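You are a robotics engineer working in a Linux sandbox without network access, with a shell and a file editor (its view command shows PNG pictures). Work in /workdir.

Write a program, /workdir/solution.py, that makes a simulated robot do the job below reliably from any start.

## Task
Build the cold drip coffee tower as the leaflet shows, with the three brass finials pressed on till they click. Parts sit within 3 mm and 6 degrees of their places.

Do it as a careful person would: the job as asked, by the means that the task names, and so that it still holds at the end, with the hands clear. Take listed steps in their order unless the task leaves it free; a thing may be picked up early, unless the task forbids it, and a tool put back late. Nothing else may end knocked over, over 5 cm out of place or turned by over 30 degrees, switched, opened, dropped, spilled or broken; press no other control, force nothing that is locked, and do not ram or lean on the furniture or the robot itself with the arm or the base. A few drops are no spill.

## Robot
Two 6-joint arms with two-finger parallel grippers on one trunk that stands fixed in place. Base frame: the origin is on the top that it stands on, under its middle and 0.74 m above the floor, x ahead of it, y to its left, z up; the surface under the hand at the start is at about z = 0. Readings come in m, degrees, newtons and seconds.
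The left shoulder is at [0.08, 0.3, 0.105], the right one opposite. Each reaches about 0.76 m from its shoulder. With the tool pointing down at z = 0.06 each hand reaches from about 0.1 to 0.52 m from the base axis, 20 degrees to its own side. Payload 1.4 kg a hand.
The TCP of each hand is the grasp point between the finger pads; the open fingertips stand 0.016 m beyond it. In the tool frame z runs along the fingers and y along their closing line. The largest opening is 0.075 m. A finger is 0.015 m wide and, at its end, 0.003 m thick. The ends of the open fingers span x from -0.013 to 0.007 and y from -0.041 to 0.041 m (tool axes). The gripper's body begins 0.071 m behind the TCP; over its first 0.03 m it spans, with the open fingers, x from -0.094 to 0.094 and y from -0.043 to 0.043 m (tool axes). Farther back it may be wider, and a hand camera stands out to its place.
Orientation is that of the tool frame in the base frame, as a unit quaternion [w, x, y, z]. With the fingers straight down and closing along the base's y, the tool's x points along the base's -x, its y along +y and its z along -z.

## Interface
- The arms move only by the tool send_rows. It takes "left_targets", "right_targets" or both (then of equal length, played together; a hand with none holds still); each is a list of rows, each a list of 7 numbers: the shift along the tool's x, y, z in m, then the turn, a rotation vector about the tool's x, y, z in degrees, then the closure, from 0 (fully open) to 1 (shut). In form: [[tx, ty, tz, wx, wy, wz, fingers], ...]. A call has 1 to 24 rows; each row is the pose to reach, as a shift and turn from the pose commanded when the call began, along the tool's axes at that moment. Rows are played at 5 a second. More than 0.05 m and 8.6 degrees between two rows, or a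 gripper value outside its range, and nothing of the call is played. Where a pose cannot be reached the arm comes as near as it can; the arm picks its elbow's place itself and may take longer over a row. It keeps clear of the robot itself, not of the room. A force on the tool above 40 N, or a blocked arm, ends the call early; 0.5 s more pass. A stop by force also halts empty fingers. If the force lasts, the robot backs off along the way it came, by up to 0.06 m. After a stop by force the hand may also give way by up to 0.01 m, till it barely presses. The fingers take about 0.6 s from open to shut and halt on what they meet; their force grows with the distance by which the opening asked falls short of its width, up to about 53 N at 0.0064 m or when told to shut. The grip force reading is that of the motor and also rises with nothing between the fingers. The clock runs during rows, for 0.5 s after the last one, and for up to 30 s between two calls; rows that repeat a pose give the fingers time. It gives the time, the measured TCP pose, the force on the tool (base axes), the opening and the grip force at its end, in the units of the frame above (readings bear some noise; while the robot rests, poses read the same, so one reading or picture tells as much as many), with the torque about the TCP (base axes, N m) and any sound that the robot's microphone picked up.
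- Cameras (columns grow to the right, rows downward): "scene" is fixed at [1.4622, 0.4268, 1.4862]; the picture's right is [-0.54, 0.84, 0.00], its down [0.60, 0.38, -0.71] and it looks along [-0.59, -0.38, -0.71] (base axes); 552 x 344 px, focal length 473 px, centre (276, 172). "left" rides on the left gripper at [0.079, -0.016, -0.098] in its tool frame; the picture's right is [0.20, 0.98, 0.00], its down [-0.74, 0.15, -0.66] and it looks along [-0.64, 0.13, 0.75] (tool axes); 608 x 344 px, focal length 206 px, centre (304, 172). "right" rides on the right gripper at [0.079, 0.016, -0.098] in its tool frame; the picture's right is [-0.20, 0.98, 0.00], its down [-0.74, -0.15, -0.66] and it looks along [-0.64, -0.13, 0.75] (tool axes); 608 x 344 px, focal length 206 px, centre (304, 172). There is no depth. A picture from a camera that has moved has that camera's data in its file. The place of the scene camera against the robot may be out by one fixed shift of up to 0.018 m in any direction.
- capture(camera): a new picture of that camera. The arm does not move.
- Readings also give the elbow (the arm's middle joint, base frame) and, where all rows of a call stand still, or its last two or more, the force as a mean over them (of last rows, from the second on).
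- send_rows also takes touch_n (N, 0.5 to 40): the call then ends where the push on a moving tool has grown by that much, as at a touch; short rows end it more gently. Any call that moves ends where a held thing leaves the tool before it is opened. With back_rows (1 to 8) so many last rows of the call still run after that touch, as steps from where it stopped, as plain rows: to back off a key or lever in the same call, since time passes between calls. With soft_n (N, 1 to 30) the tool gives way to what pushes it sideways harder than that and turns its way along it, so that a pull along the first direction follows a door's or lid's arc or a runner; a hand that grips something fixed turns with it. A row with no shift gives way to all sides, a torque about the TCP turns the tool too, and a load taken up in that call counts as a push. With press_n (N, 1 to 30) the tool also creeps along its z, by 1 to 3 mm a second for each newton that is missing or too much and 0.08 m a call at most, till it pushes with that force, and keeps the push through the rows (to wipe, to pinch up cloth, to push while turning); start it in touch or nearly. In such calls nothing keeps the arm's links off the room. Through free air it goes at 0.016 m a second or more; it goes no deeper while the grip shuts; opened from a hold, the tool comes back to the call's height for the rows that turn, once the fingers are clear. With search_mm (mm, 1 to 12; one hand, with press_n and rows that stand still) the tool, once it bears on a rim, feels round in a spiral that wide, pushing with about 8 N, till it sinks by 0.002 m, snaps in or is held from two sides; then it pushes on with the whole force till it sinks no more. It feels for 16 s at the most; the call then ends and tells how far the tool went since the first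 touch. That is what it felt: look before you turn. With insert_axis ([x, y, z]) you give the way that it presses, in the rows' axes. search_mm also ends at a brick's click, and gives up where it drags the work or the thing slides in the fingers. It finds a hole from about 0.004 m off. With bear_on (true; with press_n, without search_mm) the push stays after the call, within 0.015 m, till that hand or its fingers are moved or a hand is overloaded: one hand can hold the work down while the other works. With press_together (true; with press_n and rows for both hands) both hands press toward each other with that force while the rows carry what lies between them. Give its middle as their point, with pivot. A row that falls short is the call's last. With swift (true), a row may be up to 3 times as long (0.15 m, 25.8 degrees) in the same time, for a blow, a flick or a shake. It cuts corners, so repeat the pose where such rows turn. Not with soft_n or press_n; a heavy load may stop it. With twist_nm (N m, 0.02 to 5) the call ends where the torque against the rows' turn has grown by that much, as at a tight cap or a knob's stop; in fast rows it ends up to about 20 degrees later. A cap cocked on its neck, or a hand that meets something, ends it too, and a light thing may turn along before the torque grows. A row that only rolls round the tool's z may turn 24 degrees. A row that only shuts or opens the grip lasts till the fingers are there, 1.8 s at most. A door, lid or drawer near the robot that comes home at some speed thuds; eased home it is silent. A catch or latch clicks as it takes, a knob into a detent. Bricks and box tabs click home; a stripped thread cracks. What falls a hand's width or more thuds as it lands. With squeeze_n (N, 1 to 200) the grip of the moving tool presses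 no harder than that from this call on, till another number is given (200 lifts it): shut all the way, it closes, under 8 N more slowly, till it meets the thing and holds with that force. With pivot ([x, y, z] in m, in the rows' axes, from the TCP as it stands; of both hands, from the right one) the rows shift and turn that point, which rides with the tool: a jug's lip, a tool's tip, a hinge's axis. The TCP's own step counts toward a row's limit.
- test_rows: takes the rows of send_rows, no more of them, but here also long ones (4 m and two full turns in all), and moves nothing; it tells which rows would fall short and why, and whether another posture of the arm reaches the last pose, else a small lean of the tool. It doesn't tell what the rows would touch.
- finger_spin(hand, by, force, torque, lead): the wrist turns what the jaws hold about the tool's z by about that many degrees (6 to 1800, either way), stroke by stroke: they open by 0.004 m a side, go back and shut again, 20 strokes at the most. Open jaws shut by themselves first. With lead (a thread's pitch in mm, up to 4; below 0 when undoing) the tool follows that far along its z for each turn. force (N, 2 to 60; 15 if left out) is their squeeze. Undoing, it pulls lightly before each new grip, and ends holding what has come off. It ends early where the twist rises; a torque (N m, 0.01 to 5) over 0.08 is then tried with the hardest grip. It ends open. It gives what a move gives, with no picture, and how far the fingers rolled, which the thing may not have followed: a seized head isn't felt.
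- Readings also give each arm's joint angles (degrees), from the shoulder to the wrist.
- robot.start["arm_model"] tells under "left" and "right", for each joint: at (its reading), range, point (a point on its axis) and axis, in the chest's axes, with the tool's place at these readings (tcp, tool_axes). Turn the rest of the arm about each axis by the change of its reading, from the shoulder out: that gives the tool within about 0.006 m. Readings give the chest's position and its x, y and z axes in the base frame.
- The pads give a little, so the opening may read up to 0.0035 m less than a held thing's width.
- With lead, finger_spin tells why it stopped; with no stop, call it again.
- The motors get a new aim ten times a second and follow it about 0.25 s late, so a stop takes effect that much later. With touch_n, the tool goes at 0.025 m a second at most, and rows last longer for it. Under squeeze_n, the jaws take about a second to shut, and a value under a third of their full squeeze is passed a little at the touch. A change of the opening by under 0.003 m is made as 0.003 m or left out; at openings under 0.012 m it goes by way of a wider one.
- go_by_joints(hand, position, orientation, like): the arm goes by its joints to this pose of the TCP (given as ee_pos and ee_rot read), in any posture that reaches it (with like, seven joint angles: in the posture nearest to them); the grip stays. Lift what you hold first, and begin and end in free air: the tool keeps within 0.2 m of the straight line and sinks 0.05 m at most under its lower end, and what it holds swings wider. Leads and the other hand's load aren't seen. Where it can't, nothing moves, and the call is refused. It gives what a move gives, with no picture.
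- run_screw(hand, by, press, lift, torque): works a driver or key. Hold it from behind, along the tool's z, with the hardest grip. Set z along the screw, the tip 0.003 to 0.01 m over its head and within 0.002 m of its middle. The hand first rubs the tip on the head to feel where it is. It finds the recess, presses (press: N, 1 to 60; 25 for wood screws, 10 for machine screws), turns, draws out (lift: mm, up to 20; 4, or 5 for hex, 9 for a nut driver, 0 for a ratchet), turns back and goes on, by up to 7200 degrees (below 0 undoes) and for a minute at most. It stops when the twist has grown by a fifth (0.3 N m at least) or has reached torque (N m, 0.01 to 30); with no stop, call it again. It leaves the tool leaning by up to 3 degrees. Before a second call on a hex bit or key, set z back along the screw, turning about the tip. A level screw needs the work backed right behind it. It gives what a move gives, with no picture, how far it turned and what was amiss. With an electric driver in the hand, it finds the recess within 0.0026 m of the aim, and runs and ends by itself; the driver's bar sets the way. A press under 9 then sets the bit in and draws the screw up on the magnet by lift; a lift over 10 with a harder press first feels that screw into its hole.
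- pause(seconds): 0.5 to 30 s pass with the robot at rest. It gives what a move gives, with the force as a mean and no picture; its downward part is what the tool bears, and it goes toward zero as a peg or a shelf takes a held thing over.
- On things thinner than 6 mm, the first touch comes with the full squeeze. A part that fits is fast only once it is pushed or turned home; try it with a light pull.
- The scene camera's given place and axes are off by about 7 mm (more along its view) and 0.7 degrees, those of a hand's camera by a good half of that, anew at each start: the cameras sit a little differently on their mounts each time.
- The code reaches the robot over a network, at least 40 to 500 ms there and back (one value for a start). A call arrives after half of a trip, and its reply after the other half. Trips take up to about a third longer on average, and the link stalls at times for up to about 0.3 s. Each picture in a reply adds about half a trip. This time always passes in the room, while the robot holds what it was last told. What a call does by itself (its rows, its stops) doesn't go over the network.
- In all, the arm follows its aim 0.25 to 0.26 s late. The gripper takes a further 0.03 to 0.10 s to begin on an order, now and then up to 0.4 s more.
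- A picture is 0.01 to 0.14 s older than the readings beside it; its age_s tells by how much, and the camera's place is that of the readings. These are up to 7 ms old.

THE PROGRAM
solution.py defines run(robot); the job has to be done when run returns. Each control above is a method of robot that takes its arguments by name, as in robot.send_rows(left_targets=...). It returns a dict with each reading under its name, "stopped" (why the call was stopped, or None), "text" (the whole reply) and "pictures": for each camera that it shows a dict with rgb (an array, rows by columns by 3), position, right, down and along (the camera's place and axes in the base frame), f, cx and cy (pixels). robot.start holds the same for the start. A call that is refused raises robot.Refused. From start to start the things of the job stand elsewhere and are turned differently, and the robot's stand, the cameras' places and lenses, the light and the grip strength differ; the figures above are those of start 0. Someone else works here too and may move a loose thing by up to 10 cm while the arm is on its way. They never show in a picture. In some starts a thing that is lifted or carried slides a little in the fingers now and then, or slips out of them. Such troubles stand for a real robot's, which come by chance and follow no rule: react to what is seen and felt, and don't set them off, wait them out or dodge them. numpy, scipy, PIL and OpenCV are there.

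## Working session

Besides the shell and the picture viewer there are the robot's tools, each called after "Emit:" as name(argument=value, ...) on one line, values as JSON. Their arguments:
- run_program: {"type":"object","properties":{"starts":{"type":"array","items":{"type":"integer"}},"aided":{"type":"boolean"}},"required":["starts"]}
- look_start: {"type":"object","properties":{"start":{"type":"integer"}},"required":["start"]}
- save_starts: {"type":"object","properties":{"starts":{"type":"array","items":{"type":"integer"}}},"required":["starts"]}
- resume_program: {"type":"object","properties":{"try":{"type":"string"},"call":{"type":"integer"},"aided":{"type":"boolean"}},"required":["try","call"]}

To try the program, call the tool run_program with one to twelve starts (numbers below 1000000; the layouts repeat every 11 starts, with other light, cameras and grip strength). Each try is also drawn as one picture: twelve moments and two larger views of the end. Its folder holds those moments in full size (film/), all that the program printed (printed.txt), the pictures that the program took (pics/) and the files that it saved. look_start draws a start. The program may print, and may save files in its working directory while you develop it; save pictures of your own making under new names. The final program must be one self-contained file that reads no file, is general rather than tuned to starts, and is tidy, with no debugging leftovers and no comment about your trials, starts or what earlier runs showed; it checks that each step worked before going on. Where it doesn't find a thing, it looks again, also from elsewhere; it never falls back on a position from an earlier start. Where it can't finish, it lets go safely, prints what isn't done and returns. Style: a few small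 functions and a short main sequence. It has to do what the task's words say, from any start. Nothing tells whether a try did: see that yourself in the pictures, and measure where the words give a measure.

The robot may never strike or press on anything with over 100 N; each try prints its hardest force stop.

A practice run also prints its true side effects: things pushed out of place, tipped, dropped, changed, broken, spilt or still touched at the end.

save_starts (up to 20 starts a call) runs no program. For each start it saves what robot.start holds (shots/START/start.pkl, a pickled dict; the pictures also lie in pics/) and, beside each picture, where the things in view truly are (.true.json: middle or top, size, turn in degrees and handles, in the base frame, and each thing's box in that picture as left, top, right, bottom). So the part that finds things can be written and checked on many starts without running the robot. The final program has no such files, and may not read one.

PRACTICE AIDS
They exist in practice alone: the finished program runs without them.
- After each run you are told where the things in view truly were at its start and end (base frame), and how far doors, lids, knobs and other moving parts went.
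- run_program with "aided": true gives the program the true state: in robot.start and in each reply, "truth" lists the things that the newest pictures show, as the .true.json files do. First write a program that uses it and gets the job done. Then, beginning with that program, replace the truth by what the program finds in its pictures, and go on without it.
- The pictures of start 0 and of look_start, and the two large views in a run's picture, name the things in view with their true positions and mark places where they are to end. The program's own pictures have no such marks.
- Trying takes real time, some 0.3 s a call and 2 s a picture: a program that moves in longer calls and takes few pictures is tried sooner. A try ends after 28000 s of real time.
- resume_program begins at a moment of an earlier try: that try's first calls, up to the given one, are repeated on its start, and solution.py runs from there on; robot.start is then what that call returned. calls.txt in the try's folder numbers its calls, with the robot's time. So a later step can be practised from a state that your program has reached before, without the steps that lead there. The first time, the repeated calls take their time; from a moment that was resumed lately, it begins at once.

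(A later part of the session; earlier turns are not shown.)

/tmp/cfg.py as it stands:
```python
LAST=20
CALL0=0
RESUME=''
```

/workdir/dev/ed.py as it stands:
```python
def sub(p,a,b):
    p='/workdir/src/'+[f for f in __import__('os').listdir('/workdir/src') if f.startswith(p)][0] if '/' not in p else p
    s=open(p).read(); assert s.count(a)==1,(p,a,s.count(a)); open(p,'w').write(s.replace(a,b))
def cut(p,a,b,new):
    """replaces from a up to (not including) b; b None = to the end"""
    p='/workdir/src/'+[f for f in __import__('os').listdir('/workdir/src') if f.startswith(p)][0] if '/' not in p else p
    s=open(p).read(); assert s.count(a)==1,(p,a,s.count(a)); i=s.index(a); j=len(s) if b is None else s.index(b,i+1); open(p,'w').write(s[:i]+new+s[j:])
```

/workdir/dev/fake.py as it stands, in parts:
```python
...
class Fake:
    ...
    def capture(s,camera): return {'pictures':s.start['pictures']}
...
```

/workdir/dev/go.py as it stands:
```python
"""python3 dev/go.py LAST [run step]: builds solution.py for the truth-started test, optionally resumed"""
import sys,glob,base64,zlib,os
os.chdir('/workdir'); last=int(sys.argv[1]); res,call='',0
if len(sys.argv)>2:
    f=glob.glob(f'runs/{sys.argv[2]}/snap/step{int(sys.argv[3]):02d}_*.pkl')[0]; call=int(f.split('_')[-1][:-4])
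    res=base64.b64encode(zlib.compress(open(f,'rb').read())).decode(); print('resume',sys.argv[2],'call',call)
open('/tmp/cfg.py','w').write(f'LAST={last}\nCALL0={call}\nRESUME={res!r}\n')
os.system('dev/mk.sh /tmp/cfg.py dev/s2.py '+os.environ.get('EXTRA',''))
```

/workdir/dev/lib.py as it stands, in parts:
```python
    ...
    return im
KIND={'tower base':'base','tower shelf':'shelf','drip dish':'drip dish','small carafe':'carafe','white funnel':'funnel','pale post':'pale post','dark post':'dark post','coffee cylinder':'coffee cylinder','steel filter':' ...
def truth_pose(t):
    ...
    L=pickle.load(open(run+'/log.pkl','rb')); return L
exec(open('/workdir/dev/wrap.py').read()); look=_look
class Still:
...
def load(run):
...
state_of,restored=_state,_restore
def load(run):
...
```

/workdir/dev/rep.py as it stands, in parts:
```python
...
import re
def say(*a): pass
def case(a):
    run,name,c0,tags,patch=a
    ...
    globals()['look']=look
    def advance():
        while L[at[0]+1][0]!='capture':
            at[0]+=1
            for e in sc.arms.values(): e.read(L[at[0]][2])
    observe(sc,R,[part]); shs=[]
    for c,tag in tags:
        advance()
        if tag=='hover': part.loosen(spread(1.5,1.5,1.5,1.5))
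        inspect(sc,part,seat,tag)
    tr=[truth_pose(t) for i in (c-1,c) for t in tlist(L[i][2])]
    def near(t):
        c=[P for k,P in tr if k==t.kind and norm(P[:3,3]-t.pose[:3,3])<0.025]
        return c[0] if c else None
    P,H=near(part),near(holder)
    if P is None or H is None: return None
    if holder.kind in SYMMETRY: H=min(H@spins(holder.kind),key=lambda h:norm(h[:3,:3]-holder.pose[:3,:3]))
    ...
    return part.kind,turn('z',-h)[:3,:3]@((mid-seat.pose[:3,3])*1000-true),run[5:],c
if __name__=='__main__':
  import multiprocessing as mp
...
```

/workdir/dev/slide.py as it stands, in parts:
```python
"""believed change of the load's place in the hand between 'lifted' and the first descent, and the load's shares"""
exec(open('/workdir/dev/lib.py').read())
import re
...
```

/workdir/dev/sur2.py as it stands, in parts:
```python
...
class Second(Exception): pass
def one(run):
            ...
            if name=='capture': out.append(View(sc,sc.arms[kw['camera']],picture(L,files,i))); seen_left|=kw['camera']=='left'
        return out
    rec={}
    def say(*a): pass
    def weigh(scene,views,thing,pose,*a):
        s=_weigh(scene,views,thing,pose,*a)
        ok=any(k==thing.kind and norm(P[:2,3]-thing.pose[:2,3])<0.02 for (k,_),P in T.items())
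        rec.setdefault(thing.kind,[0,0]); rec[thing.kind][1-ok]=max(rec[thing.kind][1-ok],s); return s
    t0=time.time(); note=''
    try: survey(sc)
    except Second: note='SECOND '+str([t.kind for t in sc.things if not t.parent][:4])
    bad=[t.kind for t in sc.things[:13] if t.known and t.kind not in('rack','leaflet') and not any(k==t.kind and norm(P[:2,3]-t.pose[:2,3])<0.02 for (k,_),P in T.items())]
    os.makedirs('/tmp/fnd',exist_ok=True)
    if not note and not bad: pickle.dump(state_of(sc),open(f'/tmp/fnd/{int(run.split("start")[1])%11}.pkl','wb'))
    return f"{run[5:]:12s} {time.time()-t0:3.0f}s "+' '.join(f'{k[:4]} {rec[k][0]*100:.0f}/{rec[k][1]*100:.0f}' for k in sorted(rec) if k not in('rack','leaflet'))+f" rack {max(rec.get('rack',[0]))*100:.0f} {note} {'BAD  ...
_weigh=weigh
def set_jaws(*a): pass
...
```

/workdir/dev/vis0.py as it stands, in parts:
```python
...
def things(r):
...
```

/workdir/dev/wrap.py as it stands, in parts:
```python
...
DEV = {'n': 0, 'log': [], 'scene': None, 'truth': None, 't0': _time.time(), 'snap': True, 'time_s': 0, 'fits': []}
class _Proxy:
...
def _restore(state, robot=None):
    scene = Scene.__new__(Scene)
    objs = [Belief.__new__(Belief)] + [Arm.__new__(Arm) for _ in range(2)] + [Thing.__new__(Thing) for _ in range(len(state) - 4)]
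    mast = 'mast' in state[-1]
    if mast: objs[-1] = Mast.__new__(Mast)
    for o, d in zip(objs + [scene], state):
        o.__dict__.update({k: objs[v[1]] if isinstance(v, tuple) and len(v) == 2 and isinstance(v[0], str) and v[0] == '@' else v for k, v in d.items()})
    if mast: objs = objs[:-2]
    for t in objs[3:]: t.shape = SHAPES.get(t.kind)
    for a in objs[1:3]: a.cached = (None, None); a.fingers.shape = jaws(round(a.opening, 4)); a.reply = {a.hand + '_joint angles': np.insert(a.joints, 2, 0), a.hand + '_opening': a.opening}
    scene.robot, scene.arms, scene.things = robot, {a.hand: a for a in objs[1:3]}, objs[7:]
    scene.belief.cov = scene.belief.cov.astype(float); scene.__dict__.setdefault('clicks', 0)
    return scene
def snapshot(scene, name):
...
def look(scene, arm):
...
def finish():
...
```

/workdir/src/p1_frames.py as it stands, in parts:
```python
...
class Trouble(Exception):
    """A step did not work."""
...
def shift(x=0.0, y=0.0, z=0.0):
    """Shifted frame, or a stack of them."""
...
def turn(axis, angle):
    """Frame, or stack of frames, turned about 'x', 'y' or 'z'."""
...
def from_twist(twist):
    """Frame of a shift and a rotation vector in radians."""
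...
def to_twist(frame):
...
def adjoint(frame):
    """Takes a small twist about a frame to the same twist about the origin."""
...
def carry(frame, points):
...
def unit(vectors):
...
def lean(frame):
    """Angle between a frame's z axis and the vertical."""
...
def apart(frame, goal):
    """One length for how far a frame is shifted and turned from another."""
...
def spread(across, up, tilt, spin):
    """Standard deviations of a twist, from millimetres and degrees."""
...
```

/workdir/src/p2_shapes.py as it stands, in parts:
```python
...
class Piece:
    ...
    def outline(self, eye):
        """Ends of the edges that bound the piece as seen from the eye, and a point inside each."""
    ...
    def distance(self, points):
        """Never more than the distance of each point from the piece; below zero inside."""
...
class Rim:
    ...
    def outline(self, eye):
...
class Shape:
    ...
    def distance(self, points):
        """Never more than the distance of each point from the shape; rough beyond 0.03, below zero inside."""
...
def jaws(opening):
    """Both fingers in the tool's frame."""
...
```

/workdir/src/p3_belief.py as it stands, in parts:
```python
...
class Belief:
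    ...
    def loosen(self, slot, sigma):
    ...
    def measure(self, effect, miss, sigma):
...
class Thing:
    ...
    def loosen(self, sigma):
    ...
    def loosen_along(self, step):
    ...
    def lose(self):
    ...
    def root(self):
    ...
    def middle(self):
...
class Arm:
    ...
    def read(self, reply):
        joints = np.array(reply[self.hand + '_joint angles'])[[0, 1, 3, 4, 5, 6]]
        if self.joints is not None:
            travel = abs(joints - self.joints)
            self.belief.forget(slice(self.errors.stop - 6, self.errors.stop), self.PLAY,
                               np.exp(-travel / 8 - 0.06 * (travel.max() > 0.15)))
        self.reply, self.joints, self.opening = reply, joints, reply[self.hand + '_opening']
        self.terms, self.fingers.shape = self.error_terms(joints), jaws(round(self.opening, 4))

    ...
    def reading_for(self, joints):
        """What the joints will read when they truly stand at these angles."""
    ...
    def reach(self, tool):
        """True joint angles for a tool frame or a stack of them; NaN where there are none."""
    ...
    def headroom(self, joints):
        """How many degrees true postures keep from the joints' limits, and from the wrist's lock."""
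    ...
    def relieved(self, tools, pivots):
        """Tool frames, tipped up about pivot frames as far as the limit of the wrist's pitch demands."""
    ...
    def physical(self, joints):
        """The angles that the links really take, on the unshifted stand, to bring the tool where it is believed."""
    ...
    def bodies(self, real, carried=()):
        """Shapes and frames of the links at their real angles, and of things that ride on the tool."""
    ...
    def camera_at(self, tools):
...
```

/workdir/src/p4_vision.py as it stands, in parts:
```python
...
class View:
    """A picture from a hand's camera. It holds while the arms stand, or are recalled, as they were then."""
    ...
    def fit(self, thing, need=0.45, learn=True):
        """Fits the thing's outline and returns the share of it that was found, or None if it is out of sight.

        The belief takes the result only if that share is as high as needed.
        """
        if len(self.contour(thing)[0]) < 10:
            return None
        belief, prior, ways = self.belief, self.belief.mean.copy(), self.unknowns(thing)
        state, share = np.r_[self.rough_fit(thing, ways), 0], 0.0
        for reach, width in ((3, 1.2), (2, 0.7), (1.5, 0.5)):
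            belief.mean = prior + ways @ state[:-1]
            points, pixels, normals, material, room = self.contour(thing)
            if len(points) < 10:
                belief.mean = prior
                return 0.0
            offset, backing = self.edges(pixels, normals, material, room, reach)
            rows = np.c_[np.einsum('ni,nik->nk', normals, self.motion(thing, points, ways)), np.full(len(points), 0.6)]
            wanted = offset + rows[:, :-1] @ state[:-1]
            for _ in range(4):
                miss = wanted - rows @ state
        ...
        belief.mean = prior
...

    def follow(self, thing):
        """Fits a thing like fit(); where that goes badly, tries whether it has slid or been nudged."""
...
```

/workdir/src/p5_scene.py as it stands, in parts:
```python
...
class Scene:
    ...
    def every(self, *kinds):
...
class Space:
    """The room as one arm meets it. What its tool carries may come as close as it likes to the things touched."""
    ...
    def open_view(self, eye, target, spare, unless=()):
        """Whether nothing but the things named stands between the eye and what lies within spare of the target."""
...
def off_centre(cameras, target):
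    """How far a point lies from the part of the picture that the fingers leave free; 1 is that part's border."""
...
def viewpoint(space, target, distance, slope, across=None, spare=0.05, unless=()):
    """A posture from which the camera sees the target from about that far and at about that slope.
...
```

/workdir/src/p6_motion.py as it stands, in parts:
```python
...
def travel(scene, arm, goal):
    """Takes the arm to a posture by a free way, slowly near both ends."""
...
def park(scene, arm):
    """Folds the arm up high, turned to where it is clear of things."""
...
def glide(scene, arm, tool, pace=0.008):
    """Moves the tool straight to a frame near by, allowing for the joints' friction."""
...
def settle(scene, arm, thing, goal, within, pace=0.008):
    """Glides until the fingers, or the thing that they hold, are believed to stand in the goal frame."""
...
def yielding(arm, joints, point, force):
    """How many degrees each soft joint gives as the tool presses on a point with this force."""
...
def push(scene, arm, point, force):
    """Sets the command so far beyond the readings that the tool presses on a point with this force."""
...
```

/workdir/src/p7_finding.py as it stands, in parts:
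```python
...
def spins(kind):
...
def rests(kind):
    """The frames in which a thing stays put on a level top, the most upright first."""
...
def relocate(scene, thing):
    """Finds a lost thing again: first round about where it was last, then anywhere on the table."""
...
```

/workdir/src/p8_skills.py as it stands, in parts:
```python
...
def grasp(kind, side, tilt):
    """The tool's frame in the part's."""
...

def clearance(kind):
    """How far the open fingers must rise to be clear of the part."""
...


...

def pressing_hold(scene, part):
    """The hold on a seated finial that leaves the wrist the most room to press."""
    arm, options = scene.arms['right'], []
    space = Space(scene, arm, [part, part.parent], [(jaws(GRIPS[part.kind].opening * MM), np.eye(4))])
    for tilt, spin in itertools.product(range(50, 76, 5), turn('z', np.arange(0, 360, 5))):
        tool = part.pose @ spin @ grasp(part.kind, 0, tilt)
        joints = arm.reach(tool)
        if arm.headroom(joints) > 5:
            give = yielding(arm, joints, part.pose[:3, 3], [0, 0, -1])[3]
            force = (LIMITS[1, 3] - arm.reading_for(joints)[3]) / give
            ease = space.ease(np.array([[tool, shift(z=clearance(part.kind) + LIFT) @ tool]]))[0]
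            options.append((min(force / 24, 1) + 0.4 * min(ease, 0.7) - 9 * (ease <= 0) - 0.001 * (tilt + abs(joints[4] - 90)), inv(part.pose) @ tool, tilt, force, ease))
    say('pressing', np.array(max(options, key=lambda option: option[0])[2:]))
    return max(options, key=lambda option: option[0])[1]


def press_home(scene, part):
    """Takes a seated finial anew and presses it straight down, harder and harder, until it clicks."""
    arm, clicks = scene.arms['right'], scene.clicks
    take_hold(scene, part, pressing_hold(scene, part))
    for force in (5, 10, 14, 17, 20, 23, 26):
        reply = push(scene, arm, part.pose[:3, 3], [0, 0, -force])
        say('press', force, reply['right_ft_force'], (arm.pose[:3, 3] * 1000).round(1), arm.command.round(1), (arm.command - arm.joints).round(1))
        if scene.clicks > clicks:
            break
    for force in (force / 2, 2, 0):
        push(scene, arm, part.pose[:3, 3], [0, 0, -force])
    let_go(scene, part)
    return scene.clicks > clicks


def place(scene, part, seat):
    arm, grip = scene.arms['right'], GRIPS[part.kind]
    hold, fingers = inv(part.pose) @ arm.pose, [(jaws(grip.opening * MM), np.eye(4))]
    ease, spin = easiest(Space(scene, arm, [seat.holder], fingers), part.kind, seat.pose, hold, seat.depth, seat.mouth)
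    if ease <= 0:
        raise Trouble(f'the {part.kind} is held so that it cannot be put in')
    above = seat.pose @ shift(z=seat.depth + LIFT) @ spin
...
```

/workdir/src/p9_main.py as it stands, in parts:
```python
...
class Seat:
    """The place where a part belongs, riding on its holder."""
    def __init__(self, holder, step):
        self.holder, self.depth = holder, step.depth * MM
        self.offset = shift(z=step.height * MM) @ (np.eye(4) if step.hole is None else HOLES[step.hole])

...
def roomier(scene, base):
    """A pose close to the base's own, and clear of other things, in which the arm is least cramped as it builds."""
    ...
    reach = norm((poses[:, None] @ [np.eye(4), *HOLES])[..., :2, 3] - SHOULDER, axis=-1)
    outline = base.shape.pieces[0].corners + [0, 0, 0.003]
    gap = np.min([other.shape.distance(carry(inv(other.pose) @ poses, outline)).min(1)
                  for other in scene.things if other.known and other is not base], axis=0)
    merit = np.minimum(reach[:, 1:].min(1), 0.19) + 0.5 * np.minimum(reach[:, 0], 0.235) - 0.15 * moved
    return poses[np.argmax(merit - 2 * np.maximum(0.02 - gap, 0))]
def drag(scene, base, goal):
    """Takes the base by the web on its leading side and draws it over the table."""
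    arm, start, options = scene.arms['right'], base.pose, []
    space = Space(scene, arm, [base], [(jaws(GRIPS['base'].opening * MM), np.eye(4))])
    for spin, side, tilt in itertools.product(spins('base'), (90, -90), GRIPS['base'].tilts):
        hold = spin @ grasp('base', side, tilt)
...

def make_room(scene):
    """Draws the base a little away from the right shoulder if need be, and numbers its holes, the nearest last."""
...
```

```bash
cd /workdir; python3 - <<'E'
exec(open('dev/ed.py').read())
cut('p8','def clearance(','def pressing_hold(','''def holds(kind, pose):
    """The holds to choose from on a part that stands or lies in this pose, the handiest first."""
    grip, lying = GRIPS[kind], lean(pose) > 30
    return [grasp(kind, side, tilt) @ shift(z=-0.002 * lying)
            for tilt in ((55, 62, 70, 80, 90) if lying else (*grip.tilts, 15, 2))
            for side in (90, -90)[:1 + bool(grip.offset)]]


def clearance(kind, pose):
    """How far the open fingers must rise to be clear of a part in this pose."""
    return (carry(pose, SHAPES[kind].corners) - carry(pose, [[0, 0, GRIPS[kind].tips * MM]]))[:, 2].max() + 0.004


def open_space(scene, kind, *touched):
    """The room as the right arm meets it with its fingers opened for a part."""
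    return Space(scene, scene.arms['right'], touched, [(jaws(GRIPS[kind].opening * MM), np.eye(4))])


def easiest(space, kind, pose, hold, depth=0.01, mouth=None):
    """How easily a part in this pose is reached with this hold, there and straight above, and in which spin.

    Up to the depth the tool should keep its tilt, and its camera should see the mouth, if there is one.
    """
    heights = np.array([0, depth + 0.004, max(depth, clearance(kind, pose)) + LIFT])
    upright = shift(z=heights) @ (pose @ spins(kind))[:, None] @ hold
    tools = space.arm.relieved(upright, upright)
    tipped = np.degrees(norm((tools - upright)[:, 1, :3, 2], axis=1))
    strain = np.nan_to_num(norm((space.arm.reach(tools[:, 0])[:, 4:] - [90, 0]) / 90, axis=1))
    ease = np.minimum(space.ease(tools), 1.2 - tipped / 6) * (1 - 0.1 * strain)
    if mouth is not None:
        cameras = space.arm.camera_at(tools[:, 1])
        for number in np.flatnonzero(ease > 0):
            seen = (off_centre(cameras[number, None], mouth)[0] < 1.1
                    and space.open_view(cameras[number, :3, 3], mouth, 0.01, space.touched))
            ease[number] *= 1 if seen else 0.7
    return ease.max(), spins(kind)[ease.argmax()]


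def easiest_at(scene, seat, hold):
    return easiest(open_space(scene, seat.kind, seat.holder), seat.kind, seat.pose, hold, seat.depth, seat.mouth)


def choose(scene, parts, seat):
    """The part to take and the hold on it that suit both the pick and the seat, or else the pick alone."""
    options, first = [], seat.kind == 'shelf' and min(parts, key=lambda part: norm(part.pose[:2, 3] - SHOULDER))
    for rank, hold in enumerate(holds(seat.kind, parts[0].pose)):
        placing, _ = easiest_at(scene, seat, hold)
        for part in parts:
            picking, spin = easiest(open_space(scene, part.kind, part, part.parent), part.kind, part.pose, hold)
            ease = min(1.5 * picking, placing) * (1 - 0.04 * rank / (1 + bool(GRIPS[part.kind].offset)))
            if picking > 0:
                options.append((max(ease, 0) + 0.05 * picking + (part is first and ease > 0.3), part, spin, hold, 180 - lean(hold), picking, placing))
    if not options:
        raise Trouble(f'there is no way to hold the {seat.kind}')
    _, part, spin, hold, *info = max(options, key=lambda option: option[0])
    say('choose', seat.kind, np.array(info), part.pose[:3, 3], round(lean(part.pose)))
    part.rest = part.rest @ spin
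    return part, hold


def observe(scene, arm, things):
    """Fits things, then whatever else is near, to a new picture; returns the share found of each one's outline."""
    view, right = look(scene, arm), scene.arms['right']
    for each in dict.fromkeys([arm, right]):
        view.fit(each.fingers)
    shares = [view.follow(thing) if arm is right else view.fit(thing) for thing in things]
    for other in scene.things:
        if other.known and other not in things and norm(other.pose[:3, 3] - things[0].pose[:3, 3]) < 0.22:
            view.fit(other, need=0.65)
    return np.nan_to_num(np.array(shares, float))


def take_hold(scene, part, hold):
    """Brings the open fingers down round a part, checking on the way that it is there, and shuts them."""
    arm, grip, top = scene.arms['right'], GRIPS[part.kind], clearance(part.kind, part.pose)
    above = shift(z=top + LIFT) @ part.pose @ hold
    set_jaws(scene, arm, grip.opening * MM)
    travel(scene, arm, arm.reach(arm.relieved(above, above)))
    for height, need in ((top / 2 + 0.003, 0.42), (0, 0.25)):
        part.loosen(spread(1.5 if part.root is part else 0.7, 0, 0, 0))
        shares = observe(scene, arm, [*dict.fromkeys([part, part.root])])
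        say('pick', shares.round(2), (to_twist(inv(part.pose) @ arm.pose @ inv(hold)) * 1000).round(1))
        if shares[0] < need:
            (part if shares[-1] > 0.5 else part.root).lose()
            raise Trouble(f'the {part.kind} is not where it was')
        settle(scene, arm, arm.fingers, shift(z=height) @ part.pose @ hold, 0.0012 + height / 4)
    set_jaws(scene, arm, 0)
    say('closed', arm.opening, (to_twist(inv(part.pose) @ arm.pose @ inv(hold)) * 1000).round(1))
    if abs(arm.opening - grip.width * MM) > min(0.005, grip.width * MM * 0.3 + 0.0025) or arm.opening < 0.0008:
        let_go(scene, part)
        part.lose()
        raise Trouble(f'the fingers have missed the {part.kind}')


def let_go(scene, part):
    """Opens the fingers and lifts them clear of the part."""
    arm = scene.arms['right']
    arm.load = None
    set_jaws(scene, arm, GRIPS[part.kind].opening * MM)
    settle(scene, arm, arm.fingers, shift(z=clearance(part.kind, part.pose) + LIFT) @ arm.pose, 0.004, 0.006)


def withdraw(scene):
    """Lifts the right hand straight up until its load, or else its fingers, are clear of everything."""
    arm, rises = scene.arms['right'], np.arange(0.01, 0.125, 0.004)
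    thing = arm.load or arm.fingers
    clear = scene.gap(thing, shift(z=rises) @ thing.pose) > 0.008
    goal = shift(z=rises[clear.argmax()] + 0.01) @ arm.pose
    glide(scene, arm, arm.relieved(goal, goal), 0.004)


def pick(scene, part, hold):
    """Lifts a part. The jaws centre it between them and leave it as it is along their faces."""
    arm, pad = scene.arms['right'], shift(z=PAD)
    take_hold(scene, part, hold)
    off = to_twist(inv(arm.pose @ pad) @ part.pose @ hold @ pad) * [1, 0, 1, 0, 1, 0]
    arm.load, arm.width, part.hints = part, arm.opening, [part.pose]
    part.put(arm.fingers, arm.pose @ pad @ from_twist(off) @ inv(hold @ pad), spread(1.5, 1.5, 1.5, 1.5),
             shift(*(arm.pose @ pad)[:3, 3]))
    withdraw(scene)
    say('lifted', arm.opening, observe(scene, arm, [part]).round(2), (scene.belief.mean[part.slot] * 1000).round(1))


def free_place(scene, part, seat):
    """A free place on the table to lay the held part, if possible one from which it can be taken to its seat."""
    space, hold, options = open_space(scene, part.kind), inv(part.pose) @ scene.arms['right'].pose, []
    ways = [(rest, [other for other in holds(part.kind, rest) if easiest_at(scene, seat, other)[0] > 0.2])
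            for rest in rests(part.kind)]
    for rest, wanted in ways * (400 // len(ways)):
        pose = shift(*RANDOM.uniform((0.15, -0.6), (0.46, 0.1))) @ turn('z', RANDOM.uniform(0, 360)) @ rest
        if scene.gap(part, pose) > 0.025:
            ease, spin = easiest(space, part.kind, pose, hold)
            if ease > 0.2:
                onward = max([easiest(space, part.kind, pose, other)[0] for other in wanted], default=0)
                options.append((min(ease, 0.7) + 2 * np.clip(onward, 0, 0.9) - lean(rest) / 360, pose @ spin))
    if not options:
        raise Trouble(f'there is no place to lay the {part.kind}')
    say('free place', len(options), max(options, key=lambda option: option[0])[0])
    return max(options, key=lambda option: option[0])[1]


def set_down(scene, seat):
    """Lays the held part on the table."""
    arm = scene.arms['right']
    part, pose = arm.load, free_place(scene, arm.load, seat)
    above = shift(z=LIFT + 0.01) @ pose
    travel(scene, arm, arm.reach(arm.relieved(above @ inv(part.pose) @ arm.pose, above)))
    observe(scene, arm, [part])
    settle(scene, arm, part, shift(z=0.006) @ pose, 0.003)
    glide(scene, arm, shift(z=-0.011) @ arm.pose, 0.003)
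    push(scene, arm, part.middle, np.zeros(3))
    part.put(scene.belief, pose, spread(6, 0, 0, 5), shift(*part.middle))
    let_go(scene, part)
    say('laid', observe(scene, arm, [part]), part.pose[:3, 3], lean(part.pose))


# ---------------------------------------------------------------- placing

PECKS = [0, 0, *(0.0016 * np.exp(2j * np.pi * np.arange(5) / 5)), *(0.003 * np.exp(2j * np.pi * np.arange(0.5, 6) / 6))]


def misfit(part, seat):
    """The part's foot in the seat's frame."""
    return (inv(seat.pose) @ part.pose)[:3, 3]


def watch(scene, part, seat, spin, across):
    """Brings the left camera, if it can, to where it sees the seat's mouth and is out of the right arm's way."""
    arm, watcher, expected = scene.arms['right'], scene.arms['left'], []
    for height in (0, clearance(part.kind, seat.pose) + LIFT):
        tool = shift(z=height) @ seat.pose @ spin @ inv(part.pose) @ arm.pose
        real = arm.physical(arm.reach(arm.relieved(tool, tool)))
        expected += arm.bodies(real, [(jaws(GRIPS[part.kind].opening * MM), np.eye(4))])[1:]
    space = Space(scene, watcher, expected=expected)
    with contextlib.suppress(Unreachable):
        travel(scene, watcher, viewpoint(space, seat.mouth, 0.19, 28, across, part.shape.high[0] + 0.01, [part, seat.holder]))


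def inspect(scene, part, seat, tag=''):
    """Looks at a part and its holder with both hands' cameras; returns the best share found of each one's outline.

    The right camera judges distance poorly, so that is left to the left one.
    """
    right, left = scene.arms['right'], scene.arms['left']
    near = observe(scene, right, [part, seat.holder])
    part.loosen_along(0.002 * unit(part.middle - right.camera.pose[:3, 3]))
    far = observe(scene, left, [part, seat.holder])
    rel = adjoint(inv(shift(*seat.mouth))) @ (part.jacobian - seat.holder.jacobian)
    say(tag, np.r_[near[::-1], far[::-1]].round(2), (misfit(part, seat) * 1000).round(1), round(lean(inv(seat.pose) @ part.pose), 1), 'sd', (1000 * np.sqrt(np.diag(rel @ scene.belief.cov @ rel.T))[:3]).round(1), 'lag', (right.command - right.joints).round(1))
    return np.maximum(near, far)


def doubt(part, seat):
    """The level direction in which the part's foot is least surely known against its seat, times that spread."""
    effect = (adjoint(inv(shift(*part.pose[:3, 3]))) @ (part.jacobian - seat.holder.jacobian))[:2]
    variance, axes = np.linalg.eigh(effect @ part.belief.cov @ effect.T)
    return axes[:, 1] * np.sqrt(variance[1])


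def hover(scene, part, seat, spin):
    """Carries the part over its seat and measures both afresh, since either may have shifted on the way."""
    arm, above = scene.arms['right'], seat.pose @ shift(z=seat.depth + LIFT) @ spin
    travel(scene, arm, arm.reach(arm.relieved(above @ inv(part.pose) @ arm.pose, above)))
    watch(scene, part, seat, spin, seat.mouth - arm.camera.pose[:3, 3])
    part.loosen(spread(2.5, 3.5, 2.5, 1.5))
    if inspect(scene, part, seat, 'hover')[1] < 0.35:
        seat.holder.root.lose()
        raise Trouble(f'the {seat.holder.kind} is not where it was')
    if norm(doubt(part, seat)) > 0.0012:
        watch(scene, part, seat, spin, doubt(part, seat))
        inspect(scene, part, seat, 'hover2')


def lower(scene, part, seat, aim):
    """Lowers the part into its seat, a deep one in stages; returns whether it got there."""
    arm = scene.arms['right']
    for height in [*np.arange(seat.depth - 0.01, 0.02, -0.03), 0]:
        goal = seat.pose @ shift(z=height - 0.0015) @ aim
        glide(scene, arm, arm.relieved(goal @ inv(part.pose) @ arm.pose, goal), 0.003)
        part.loosen(spread(0.5, 0.5, 0.5, 0.5))
        seat.holder.loosen(spread(1.5 if seat.holder.kind == 'carafe' else 0.3, 0, 0, 0))
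        inspect(scene, part, seat, 'down')
        if misfit(part, seat)[2] > height + seat.slack:
            return False
    return True


def insert(scene, part, seat, spin):
    """Lines the part up over its seat and lowers it; where it lands on the rim, tries again a little to one side."""
    arm, drift = scene.arms['right'], np.zeros(2)
    for attempt, peck in enumerate(PECKS):
        aim = shift(*np.array([peck.real, peck.imag]) - drift) @ spin
        if attempt == 1:
            watch(scene, part, seat, spin, seat.mouth - scene.arms['left'].camera.pose[:3, 3])
        for _ in range(3):
            settle(scene, arm, part, seat.pose @ shift(z=seat.depth + 0.004) @ aim, 0.0008)
            inspect(scene, part, seat, 'near')
            if norm(misfit(part, seat)[:2] - aim[:2, 3]) < 0.0009:
                break
        start = misfit(part, seat)[:2]
        if lower(scene, part, seat, aim):
            return
        drift += (np.clip(misfit(part, seat)[:2] - start, -0.003, 0.003) - drift) / 2
        push(scene, arm, part.pose[:3, 3], np.zeros(3))
        settle(scene, arm, part, shift(z=0.005) @ part.pose, 0.002)
    withdraw(scene)
    set_down(scene, seat)
    raise Trouble(f'the {part.kind} does not go in')


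def centre(scene, part, seat):
    """Shifts the carafe, which has play in its dish, onto the tower's axis: by its neck or by the funnel in it."""
    arm, stack = scene.arms['right'], [part] + [seat.holder] * (part.kind == 'funnel')
    for _ in range(6):
        off = seat.holder.root.pose[:2, 3] - np.mean([thing.pose[:2, 3] for thing in stack], axis=0)
        say('centre', (off * 1000).round(1))
        if norm(off) < 0.001:
            break
        glide(scene, arm, shift(*off) @ arm.pose)
        stack[-1].loosen(spread(1, 0, 0.3, 0))
        inspect(scene, part, seat, 'centred')


def release(scene, part, seat):
    """Lets go of a part in its seat and makes sure that it stays down and upright."""
    part.put(seat.holder, seat.pose, spread(1.2, 2, 1.5, 1))
    let_go(scene, part)
    if inspect(scene, part, seat, 'after')[0] < 0.3:
        part.lose()
    if not part.known or misfit(part, seat)[2] > seat.slack + 0.001 or lean(part.pose) > 5:
        raise Trouble(f'the {part.kind} is not in its place')
    if part.kind != 'finial':
        scene.belief.measure(np.eye(len(scene.belief.mean))[part.slot][2:5] * [[1], [0.06], [0.06]],
                             -scene.belief.mean[part.slot][2:5] * [1, 0.06, 0.06], 0.0005)


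def place(scene, part, seat):
    """Puts the held part in its seat. If the hold does not allow it, lays it down to be taken anew."""
    ease, spin = easiest_at(scene, seat, inv(part.pose) @ scene.arms['right'].pose)
    if ease <= 0:
        set_down(scene, seat)
        raise Trouble(f'the {part.kind} needs another hold')
    hover(scene, part, seat, spin)
    insert(scene, part, seat, spin)
    if part.kind in ('carafe', 'funnel'):
        centre(scene, part, seat)
    release(scene, part, seat)


''')
cut('p8','def pressing_hold(',None,'''def pressing_hold(scene, part):
    """The hold on a seated finial that leaves the wrist the most room to press."""
    arm, space, options = scene.arms['right'], open_space(scene, part.kind, part, part.parent), []
    for tilt, spin in itertools.product(range(50, 76, 5), turn('z', np.arange(0, 360, 5))):
        tool = part.pose @ spin @ grasp(part.kind, 0, tilt)
        joints = arm.reach(tool)
        if arm.headroom(joints) > 5:
            give = yielding(arm, joints, part.pose[:3, 3], [0, 0, -1])[3]
            force = (LIMITS[1, 3] - arm.reading_for(joints)[3]) / give
            ease = space.ease(np.array([[tool, shift(z=clearance(part.kind, part.pose) + LIFT) @ tool]]))[0]
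            if ease > 0:
                options.append((min(force / 24, 1) + 0.4 * min(ease, 0.7) - 0.001 * (tilt + abs(joints[4] - 90)), inv(part.pose) @ tool, tilt, force, ease))
    if not options:
        raise Trouble('there is no way to press the finial')
    say('pressing', np.array(max(options, key=lambda option: option[0])[2:]))
    return max(options, key=lambda option: option[0])[1]


def press_home(scene, part):
    """Takes a seated finial anew and presses it straight down, harder and harder, until it clicks."""
    arm, clicks = scene.arms['right'], scene.clicks
    if not part.known:
        raise Trouble('the finial is not on its post')
    take_hold(scene, part, pressing_hold(scene, part))
    for force in (5, 10, 14, 17, 20, 23, 26):
        reply = push(scene, arm, part.pose[:3, 3], [0, 0, -force])
        say('press', force, reply['right_ft_force'], (arm.pose[:3, 3] * 1000).round(1), arm.command.round(1), (arm.command - arm.joints).round(1))
        if scene.clicks > clicks:
            break
    for force in (force / 2, 2, 0):
        push(scene, arm, part.pose[:3, 3], [0, 0, -force])
    let_go(scene, part)
    if scene.clicks == clicks:
        raise Trouble('the finial has not clicked')


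''')
sub('p9','''        self.holder, self.depth = holder, step.depth * MM
''','''        self.holder, self.kind, self.depth = holder, step.kind, step.depth * MM
        self.slack = np.clip(self.depth / 2, 0.003, 0.006)  # how much too high a seated part may seem
''')
sub('p9','''    outline = base.shape.pieces[0].corners + [0, 0, 0.003]
    gap = np.min([other.shape.distance(carry(inv(other.pose) @ poses, outline)).min(1)
                  for other in scene.things if other.known and other is not base], axis=0)
''','''    gap = np.concatenate([scene.gap(base, some) for some in np.array_split(poses, 50)])
''')
sub('p9','''    arm, start, options = scene.arms['right'], base.pose, []
    space = Space(scene, arm, [base], [(jaws(GRIPS['base'].opening * MM), np.eye(4))])
''','''    arm, space, start, options = scene.arms['right'], open_space(scene, 'base', base), base.pose, []
''')
cut('p9','def make_room(',None,'''def make_room(scene, seat):
    """Draws the base a little away from the right shoulder if need be, and numbers its holes, the nearest last."""
    base = seat.holder
    goal = roomier(scene, base)
    if apart(base.pose, goal) > 0.006:
        if scene.arms['right'].load:
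            set_down(scene, seat)
        drag(scene, base, goal)
    base.rest = base.rest @ min(spins('base'), key=lambda spin: norm((base.pose @ spin @ HOLES[2])[:2, 3] - SHOULDER))
    scene.site = base.pose


def seat_for(scene, step):
    return Seat(next(thing for thing in scene.things if thing.built == step.on), step)


def build(scene, step):
    """Puts the step's part in its place, going on from wherever an earlier attempt has left things."""
    arm, seat = scene.arms['right'], seat_for(scene, step)
    parts = [thing for thing in scene.every(step.kind) if not thing.built]
    for thing in [seat.holder, *parts]:
        if not thing.known:
            relocate(scene, thing.root)
    park(scene, scene.arms['left'])
    if step is STEPS[0] and (scene.site is None or apart(seat.holder.pose, scene.site) > 0.02):
        make_room(scene, seat)
    if not arm.load:
        pick(scene, *choose(scene, [part for part in parts if part.hints][:1] or parts, seat))
    part = arm.load
    place(scene, part, seat)
    part.built = step.name


def persist(scene, name, attempts, action, *arguments):
    """Tries an action until it works, drawing the hand back after each failure; returns whether it did."""
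    arm = scene.arms['right']
    for _ in range(attempts):
        try:
            action(scene, *arguments)
            return True
        except (Trouble, scene.robot.Refused) as trouble:
            print(f'{name}: {trouble}')
            say('TROUBLE', name, trouble)
        with contextlib.suppress(Trouble, scene.robot.Refused):
            if not arm.load:
                set_jaws(scene, arm, arm.opening + 0.016 * (arm.closure == 1))
            withdraw(scene)
    return False


def assemble(scene):
    """Takes the steps in their order for as long as they work; returns what is left undone."""
    undone = []
    for number, step in enumerate(STEPS):
        if any(thing.built == step.name for thing in scene.things): continue  # DEV
        dev_step(scene, number, step)  # DEV
        if not persist(scene, step.name, 8, build, step):
            if scene.arms['right'].load:
                persist(scene, 'laying down', 3, set_down, seat_for(scene, step))
            return undone + [later.name for later in STEPS[number:]]
        part = next(thing for thing in scene.things if thing.built == step.name)
        if step.kind == 'finial' and not persist(scene, step.name, 3, press_home, part):
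            undone.append('pressing ' + step.name)
    return undone


def run(robot):
    scene = Scene(robot)
    for hand, arm in scene.arms.items():
        View(scene, arm, robot.start['pictures'][hand]).fit(arm.fingers)
    undone = assemble(scene) if persist(scene, 'survey', 3, survey) else [step.name for step in STEPS]
    for arm in scene.arms.values():
        persist(scene, 'parking', 3, park, arm)
    print('Not done: ' + ', '.join(undone) if undone else 'The tower is built.')
''')
E
cat > dev/s2.py <<'E'
_run,_send=run,send
class _Enough(Exception): pass
def dev_step(scene,i,step):
    snapshot(scene,f"step{i:02d}_{DEV['n']}"); DEV['step']=step.name
    if i>=LAST: raise _Enough()
    say('STEP',step.name)
def send(scene,arm,commands):
    rows=DROPS.get(DEV.get('step'))
    if rows and arm.load and len(commands)>=12:
        del DROPS[DEV['step']]; say('FORCED DROP'); part=arm.load
        _send(scene,arm,commands[:rows]); part.lose(); arm.load=None
        set_jaws(scene,arm,arm.opening+0.008); set_jaws(scene,arm,0); raise Trouble('forced drop')
    return _send(scene,arm,commands)
def run(robot):
    robot=_Proxy(robot)
    try:
        if RESUME:
            import base64,zlib; scene=_restore(_pickle.loads(zlib.decompress(base64.b64decode(RESUME))),robot); DEV['n']=CALL0
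            print('undone',assemble(scene))
            for arm in scene.arms.values(): park(scene,arm)
        else: _run(robot)
    except _Enough: print('enough')
    except Exception as e: say(_tb.format_exc()); print('CRASH',repr(e)[:200])
    finally: robot.capture(camera='scene'); finish()
E
python3 - <<'E'
exec(open('/workdir/dev/ed.py').read())
sub('/workdir/dev/go.py',"RESUME={res!r}\\n'","RESUME={res!r}\\nDROPS={os.environ.get(\"DROPS\",\"{}\")}\\n'")
sub('/workdir/dev/wrap.py',"    for t in objs[3:]: t.shape = SHAPES.get(t.kind)\n","    for t in objs[3:]: t.shape = SHAPES.get(t.kind); t.__dict__.setdefault('hints', [])\n    scene.__dict__.setdefault('site', None)\n")
E
cat dev/mk.sh; export OMP_NUM_THREADS=1 OPENBLAS_NUM_THREADS=1; sed -i 's/^_weigh=weigh/_weigh=weigh\ndef dev_step(*a): pass/; s/t.kind not in(.rack.,.leaflet.) and not any/t.kind not in("rack","leaflet","lid") and not any/; s/    t0=time.time(); note=/    for h,a in sc.arms.items(): View(sc,a,L[0][2]["pictures"][h]).fit(a.fingers)\n    t0=time.time(); note=/; s/runs=\[r for a in sys.argv\[1:\] for r in sorted(glob.glob(.runs\/.+a+.\*.))\]/runs=[r for a in sys.argv[1:] for r in sorted(glob.glob("runs\/"+a+"*")) if os.path.exists(r+"\/log.pkl")]/' dev/sur2.py; python3 dev/sur2.py 022 021 2>&1 | tail -20; ls /tmp/fnd
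```

```text
#!/bin/bash
cd /workdir; cat src/p*.py dev/wrap.py "$@" > solution.py; python3 -m py_compile solution.py
022_start22   24s base 79/39 cara 74/40 coff 73/51 drip 83/18 filt 84/62 funn 81/75 glob 77/58 lid 89/21 shel 92/58 spre 87/30 rack 89  
022_start23   31s base 74/35 cara 74/54 coff 70/52 drip 89/20 filt 89/56 funn 81/65 glob 78/53 lid 86/34 shel 94/46 spre 88/0 rack 76  
022_start25   29s base 67/36 cara 77/55 coff 81/50 drip 88/20 filt 77/52 funn 83/77 glob 77/56 lid 0/89 shel 93/45 spre 81/12 rack 87  
022_start26   28s base 70/38 cara 81/50 coff 77/54 drip 85/20 filt 88/58 funn 65/75 glob 77/45 lid 0/87 shel 95/43 spre 85/0 rack 75  
022_start27   31s base 79/35 cara 74/54 coff 64/57 drip 83/23 filt 89/54 funn 75/58 glob 78/59 lid 87/52 shel 93/46 spre 81/0 rack 86  
022_start28   25s base 72/40 cara 65/51 coff 71/51 drip 82/26 filt 88/16 funn 71/67 glob 68/50 lid 0/88 shel 95/50 spre 76/20 rack 87  
022_start29   26s base 70/42 cara 78/56 coff 77/47 drip 79/16 filt 86/54 funn 83/63 glob 79/51 lid 0/74 shel 96/51 spre 90/29 rack 78  
022_start30   27s base 74/37 cara 80/52 coff 76/47 drip 81/17 filt 86/57 funn 67/68 glob 71/51 lid 0/89 shel 92/58 spre 82/33 rack 80  
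021_start11   30s base 77/35 cara 73/50 coff 71/52 drip 76/24 filt 87/54 funn 82/70 glob 76/66 lid 0/86 shel 93/45 spre 85/42 rack 89  
021_start13   27s base 75/40 cara 80/52 coff 74/63 drip 86/23 filt 89/59 funn 77/71 glob 71/46 lid 0/75 shel 93/61 spre 90/37 rack 82  
021_start18   29s base 72/36 cara 82/47 coff 76/49 drip 84/35 filt 81/62 funn 83/60 glob 81/49 lid 0/85 shel 94/56 spre 88/26 rack 86  
0.pkl
1.pkl
2.pkl
3.pkl
4.pkl
5.pkl
6.pkl
7.pkl
8.pkl
```

```bash
cd /workdir; export OMP_NUM_THREADS=1 OPENBLAS_NUM_THREADS=1; sed -i 's/np.full(len(points), 0.6)/np.full(len(points), 0.25)/' src/p4_vision.py; python3 dev/sur2.py 022_start2[56] 022_start30 021_start13 2>&1 | tail; python3 - <<'E'
exec(open('/workdir/dev/ed.py').read())
p='/workdir/dev/rep.py'
sub(p,"if tag=='hover': part.loosen(spread(1.5,1.5,1.5,1.5))","if tag=='hover': part.loosen(HOVER); sc.belief.mean[part.slot]+=SLIDE")
sub(p,"def say(*a): pass","def say(*a): pass\nHOVER=spread(2.5,3.5,2.5,1.5); SLIDE=0")
E
echo "HOVER=spread(1.5,1.5,1.5,1.5)" > /tmp/pa/h1.py; echo "SLIDE=np.array([0,0,0.007,0,0,0])" > /tmp/pa/h2.py;  echo "SLIDE=np.array([0.002,0,0.002,0.07,0.1,0])" > /tmp/pa/h3.py
python3 dev/rep.py 021,022 carafe,funnel,spreader,cylinder,filter,"post 1","post 3",shelf - /tmp/pa/h[123].py
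```

```text
022_start25   29s base 69/40 cara 77/49 coff 80/47 drip 86/16 filt 82/27 funn 80/56 glob 75/45 lid 0/91 shel 93/47 spre 79/12 rack 87  
022_start26   30s base 68/38 cara 76/50 coff 74/54 drip 86/22 filt 89/36 funn 66/60 glob 76/51 lid 0/91 shel 94/40 spre 85/2 rack 68  
022_start30   27s base 72/37 cara 78/50 coff 76/47 drip 81/24 filt 88/33 funn 68/51 glob 71/44 lid 0/89 shel 88/54 spre 82/35 rack 82  
021_start13   29s base 74/35 cara 80/52 coff 73/55 drip 86/21 filt 91/28 funn 81/53 glob 72/49 lid 0/74 shel 93/55 spre 85/0 rack 80  
== - 65 s
carafe           8 mean [ 0.4  0.2 -0.5] sd [0.5 0.4 0.7] level rms 0.81 max 1.3
funnel           8 mean [ 0.3 -0.1  1.2] sd [0.5 0.3 0.8] level rms 0.68 max 1.0
pale post        16 mean [ 0.3  0.5 -1.4] sd [0.8 1.6 0.9] level rms 1.82 max 2.6
shelf            10 mean [ 0.3 -0.2 -0.3] sd [0.5 1.2 1.2] level rms 1.38 max 2.4
coffee cylinder  6 mean [0.7 0.2 0.5] sd [0.7 0.6 0.1] level rms 1.13 max 1.5
filter           6 mean [ 0.8 -0.1  1.4] sd [0.8 0.5 0.8] level rms 1.24 max 2.4
spreader         6 mean [ 0.1 -0.3  1.4] sd [0.6 0.4 0.6] level rms 0.73 max 1.2
dark post        10 mean [ 1.1 -0.3 -0.1] sd [1.3 1.3 0.8] level rms 2.17 max 5.7
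== /tmp/pa/h1.py 65 s
carafe           8 mean [ 0.3  0.2 -0.5] sd [0.5 0.4 0.7] level rms 0.80 max 1.2
funnel           8 mean [ 0.3 -0.2  1.2] sd [0.5 0.4 0.8] level rms 0.67 max 1.0
pale post        16 mean [ 0.2  0.7 -1.4] sd [0.8 1.4 0.8] level rms 1.78 max 2.6
shelf            10 mean [ 0.3 -0.2 -0.4] sd [0.6 1.1 1.1] level rms 1.24 max 2.3
coffee cylinder  6 mean [0.7 0.2 0.5] sd [0.7 0.6 0.2] level rms 1.14 max 1.6
filter           6 mean [ 0.8 -0.1  1.2] sd [0.8 0.5 0.8] level rms 1.27 max 2.4
spreader         6 mean [ 0.  -0.3  1.3] sd [0.6 0.4 0.7] level rms 0.74 max 1.2
dark post        10 mean [ 1.  -0.2  0. ] sd [1.  1.  0.7] level rms 1.75 max 4.1
== /tmp/pa/h2.py 70 s
carafe           8 mean [ 0.2  0.2 -0.3] sd [0.7 0.4 0.8] level rms 0.87 max 1.2
funnel           8 mean [ 0.4 -0.1  1.2] sd [0.5 0.3 0.8] level rms 0.74 max 1.0
pale post        16 mean [ 0.2  0.7 -0.4] sd [0.8 1.3 1.6] level rms 1.73 max 2.5
shelf            10 mean [ 0.4 -0.2 -0.4] sd [0.6 1.2 1.1] level rms 1.37 max 2.4
coffee cylinder  6 mean [0.7 0.2 0.5] sd [0.6 0.6 0.2] level rms 1.13 max 1.5
filter           6 mean [ 0.8 -0.1  1.3] sd [0.8 0.5 0.8] level rms 1.24 max 2.4
spreader         6 mean [-0.3 -0.2  1.3] sd [0.8 0.4 0.8] level rms 0.96 max 1.6
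dark post        10 mean [ 1.  -0.3  1.8] sd [1.1 1.3 2.5] level rms 2.01 max 5.2
== /tmp/pa/h3.py 69 s
carafe           8 mean [ 0.5  0.2 -0.4] sd [0.5 0.4 0.8] level rms 0.81 max 1.1
funnel           8 mean [ 0.3 -0.1  1.2] sd [0.4 0.4 0.7] level rms 0.65 max 1.0
pale post        16 mean [ 1.   0.7 -1.9] sd [2.8 1.3 2. ] level rms 3.27 max 11.2
shelf            10 mean [ 0.3 -0.   0.1] sd [0.5 1.  1.7] level rms 1.22 max 2.3
coffee cylinder  6 mean [0.7 0.2 0.6] sd [0.7 0.6 0.2] level rms 1.13 max 1.5
filter           6 mean [ 0.8 -0.1  1.4] sd [0.8 0.5 0.8] level rms 1.27 max 2.5
spreader         6 mean [-0.8 -0.3 -0.2] sd [1.3 0.5 1.4] level rms 1.62 max 3.0
dark post        10 mean [0.8 0.1 0.3] sd [0.7 0.7 0.5] level rms 1.29 max 2.4
```

```bash
cd /workdir; export OMP_NUM_THREADS=1 OPENBLAS_NUM_THREADS=1; cat > dev/dry.py <<'E'
"""dry run of the planning with a perfect robot: [FALL=1] python3 dev/dry.py layouts..."""
exec(open('/workdir/dev/lib.py').read())
def send(scene,arm,commands,**o):
    arm.command=np.array(commands[-1]); assert np.isfinite(arm.command).all()
    w=GRIPS[CUR[0]].width*MM if arm.hand=='right' else 0
    arm.read({arm.hand+'_joint angles':np.insert(arm.command,2,0),arm.hand+'_opening':max(w,(1-arm.closure)*0.075),'right_ft_force':0})
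    scene.clicks+=1
    return {'text':'click','right_ft_force':0,'stopped':None}
def observe(scene,arm,things): return np.ones(len(things))
CUR=['base']; LOG=[]
def say(*a):
    if a[0]=='choose': LOG.append('t%d %.2f/%.2f'%tuple(a[2]))
    if a[0]=='pressing': LOG.append('P t%d F%.0f e%.2f'%tuple(a[1]))
    if a[0]=='drag': LOG.append(f'drag {a[1]:.2f} {norm(a[3][:3])*1000:.0f}mm')
    if a[0]=='TROUBLE': LOG.append(f'!{a[2]}')
    if a[0]=='free place': LOG.append(f'free {a[1]} {a[2]:.2f}')
    if a[0]=='dragged': CUR[0]='drip dish'
_drag=drag
def drag(*a): CUR[0]='base'; _drag(*a)
class R: Refused=KeyError
def test(s):
    global print,RANDOM
    sc=restored(pickle.load(open(f'/tmp/fnd/{s}.pkl','rb')),R); out=[]; print=lambda *a:None; RANDOM=np.random.default_rng(s+int(os.environ.get('SEED',0)))
    for a in sc.arms.values(): a.command=a.joints; a.closure=0.84*(a.hand=='left'); a.way=np.zeros(6)
    t0=time.time()
    for step in STEPS:
        CUR[0]=step.kind; LOG.clear(); t1=time.time(); tag=''
        if os.environ.get('FALL') and step.kind in ('carafe','pale post','coffee cylinder','dark post','finial','globe','needle') and step.name[-1] not in '2':
            p=[t for t in sc.every(step.kind) if not t.built][0]; rest=min(rests(p.kind),key=lambda r:abs(lean(r)-90))
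            while True:
                P=shift(*RANDOM.uniform((0.1,-0.7),(0.5,0.1)))@turn('z',RANDOM.uniform(0,360))@rest
                if sc.gap(p,P)>0.005: break
            p.put(sc.belief,P,spread(1,0,0,1)); p.hints=[P]; tag=f'FALLEN {p.middle[:2].round(2)}'
        ok=persist(sc,step.name,4,build,step)
        if ok and step.kind=='finial': persist(sc,step.name,1,press_home,[t for t in sc.things if t.built==step.name][0])
        if tag or not os.environ.get('FALL') or not ok: out.append(f'{step.name:16s} {time.time()-t1:3.0f}s {tag} '+' '.join(dict.fromkeys(LOG))+('' if ok else ' FAIL'))
        if not ok:
            if not tag: break
            seat=seat_for(sc,step); p.put(seat.holder,seat.pose,spread(1,1,1,1)); p.built=step.name; sc.arms['right'].load=None
    return f'== {s} {time.time()-t0:.0f}s\n'+('\n' if os.environ.get('FALL') else ' | ').join(' '.join(o.split()) for o in out)
if __name__=='__main__':
    import multiprocessing as mp
    with mp.Pool(2) as p:
        for r in p.imap(test,[int(a) for a in sys.argv[1:]]): print(r,flush=True)
E
python3 dev/dry.py 0 5 1 4
```

```text
== 0 66s
drip dish 4s drag 1.30 5mm t10 1.19/1.20 | carafe 1s t20 1.20/1.20 | funnel 2s t20 1.20/1.20 | pale post 1 3s t25 0.80/1.10 | pale post 2 3s t25 0.80/1.11 | pale post 3 3s t40 1.12/1.04 | lower shelf 2s t25 1.14/1.09 | coffee cylinder 1s t35 1.20/1.14 | filter 1s t40 1.19/1.11 | spreader 1s t35 1.19/1.15 | dark post 1 3s t42 1.01/1.03 | dark post 2 4s t35 1.09/0.89 | dark post 3 3s t50 1.16/1.00 | upper shelf 3s t43 1.15/1.09 | finial 1 3s t54 0.99/1.02 P t55 F26 e0.90 | finial 2 7s t54 0.82/0.97 P t50 F30 e0.79 | finial 3 6s t48 0.65/0.86 P t65 F25 e0.48 | globe 14s t54 1.06/1.12 !no free way for the arm | lid 1s t50 1.13/0.91 | needle 1s t80 1.19/0.62
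== 5 24s
drip dish 5s drag 1.30 45mm t10 1.19/1.20 | carafe 1s t20 1.20/1.20 | funnel 7s t20 0.37/1.20 | pale post 1 2s t25 0.74/1.07 | pale post 2 3s t25 0.73/1.11 | pale post 3 2s t25 0.97/1.10 | lower shelf 2s t25 1.16/1.13 | coffee cylinder 1s t35 1.19/1.19 | filter 1s t40 1.19/1.19 | spreader 1s !there is no way to hold the spreader FAIL
== 1 34s
drip dish 3s drag 1.25 38mm t10 1.20/1.20 | carafe 1s t20 1.20/1.20 | funnel 1s t20 1.20/1.20 | pale post 1 2s t25 0.74/1.10 | pale post 2 1s t25 0.73/1.11 | pale post 3 2s t25 0.98/1.09 | lower shelf 2s t25 1.04/1.12 | coffee cylinder 1s t35 1.19/1.17 | filter 1s t36 1.19/1.12 | spreader 1s t35 1.19/1.17 | dark post 1 2s t42 1.03/1.03 | dark post 2 2s t35 1.01/0.89 | dark post 3 2s t35 1.04/0.80 | upper shelf 2s t40 1.04/0.86 | finial 1 3s t54 1.04/0.96 P t60 F24 e0.89 | finial 2 3s t54 1.05/0.96 P t50 F29 e0.79 | finial 3 2s t48 0.90/0.56 P t55 F19 e0.21 | globe 1s t54 1.14/0.91 | lid 1s t50 1.15/0.85 | needle 2s t85 1.19/0.22
== 4 32s
drip dish 3s drag 1.30 35mm t10 1.19/1.19 | carafe 1s t20 1.20/1.20 | funnel 1s t20 1.12/1.20 | pale post 1 1s t32 0.61/1.08 | pale post 2 1s t32 0.62/1.11 | pale post 3 2s t32 0.95/1.14 | lower shelf 2s t25 1.12/1.15 | coffee cylinder 1s t35 1.20/1.20 | filter 1s t36 1.19/1.16 | spreader 1s t35 1.19/1.20 | dark post 1 2s t42 1.05/1.01 | dark post 2 1s t35 1.03/0.91 | dark post 3 1s t50 1.08/1.07 | upper shelf 1s t40 1.11/1.18 | finial 1 3s t54 1.11/1.02 P t50 F26 e1.02 | finial 2 2s t54 1.09/0.99 P t50 F31 e0.79 | finial 3 2s t52 1.20/1.00 P t65 F24 e0.78 | globe 1s t58 1.19/1.16 | lid 2s t50 1.19/0.91 | needle 2s t80 1.19/0.66
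```

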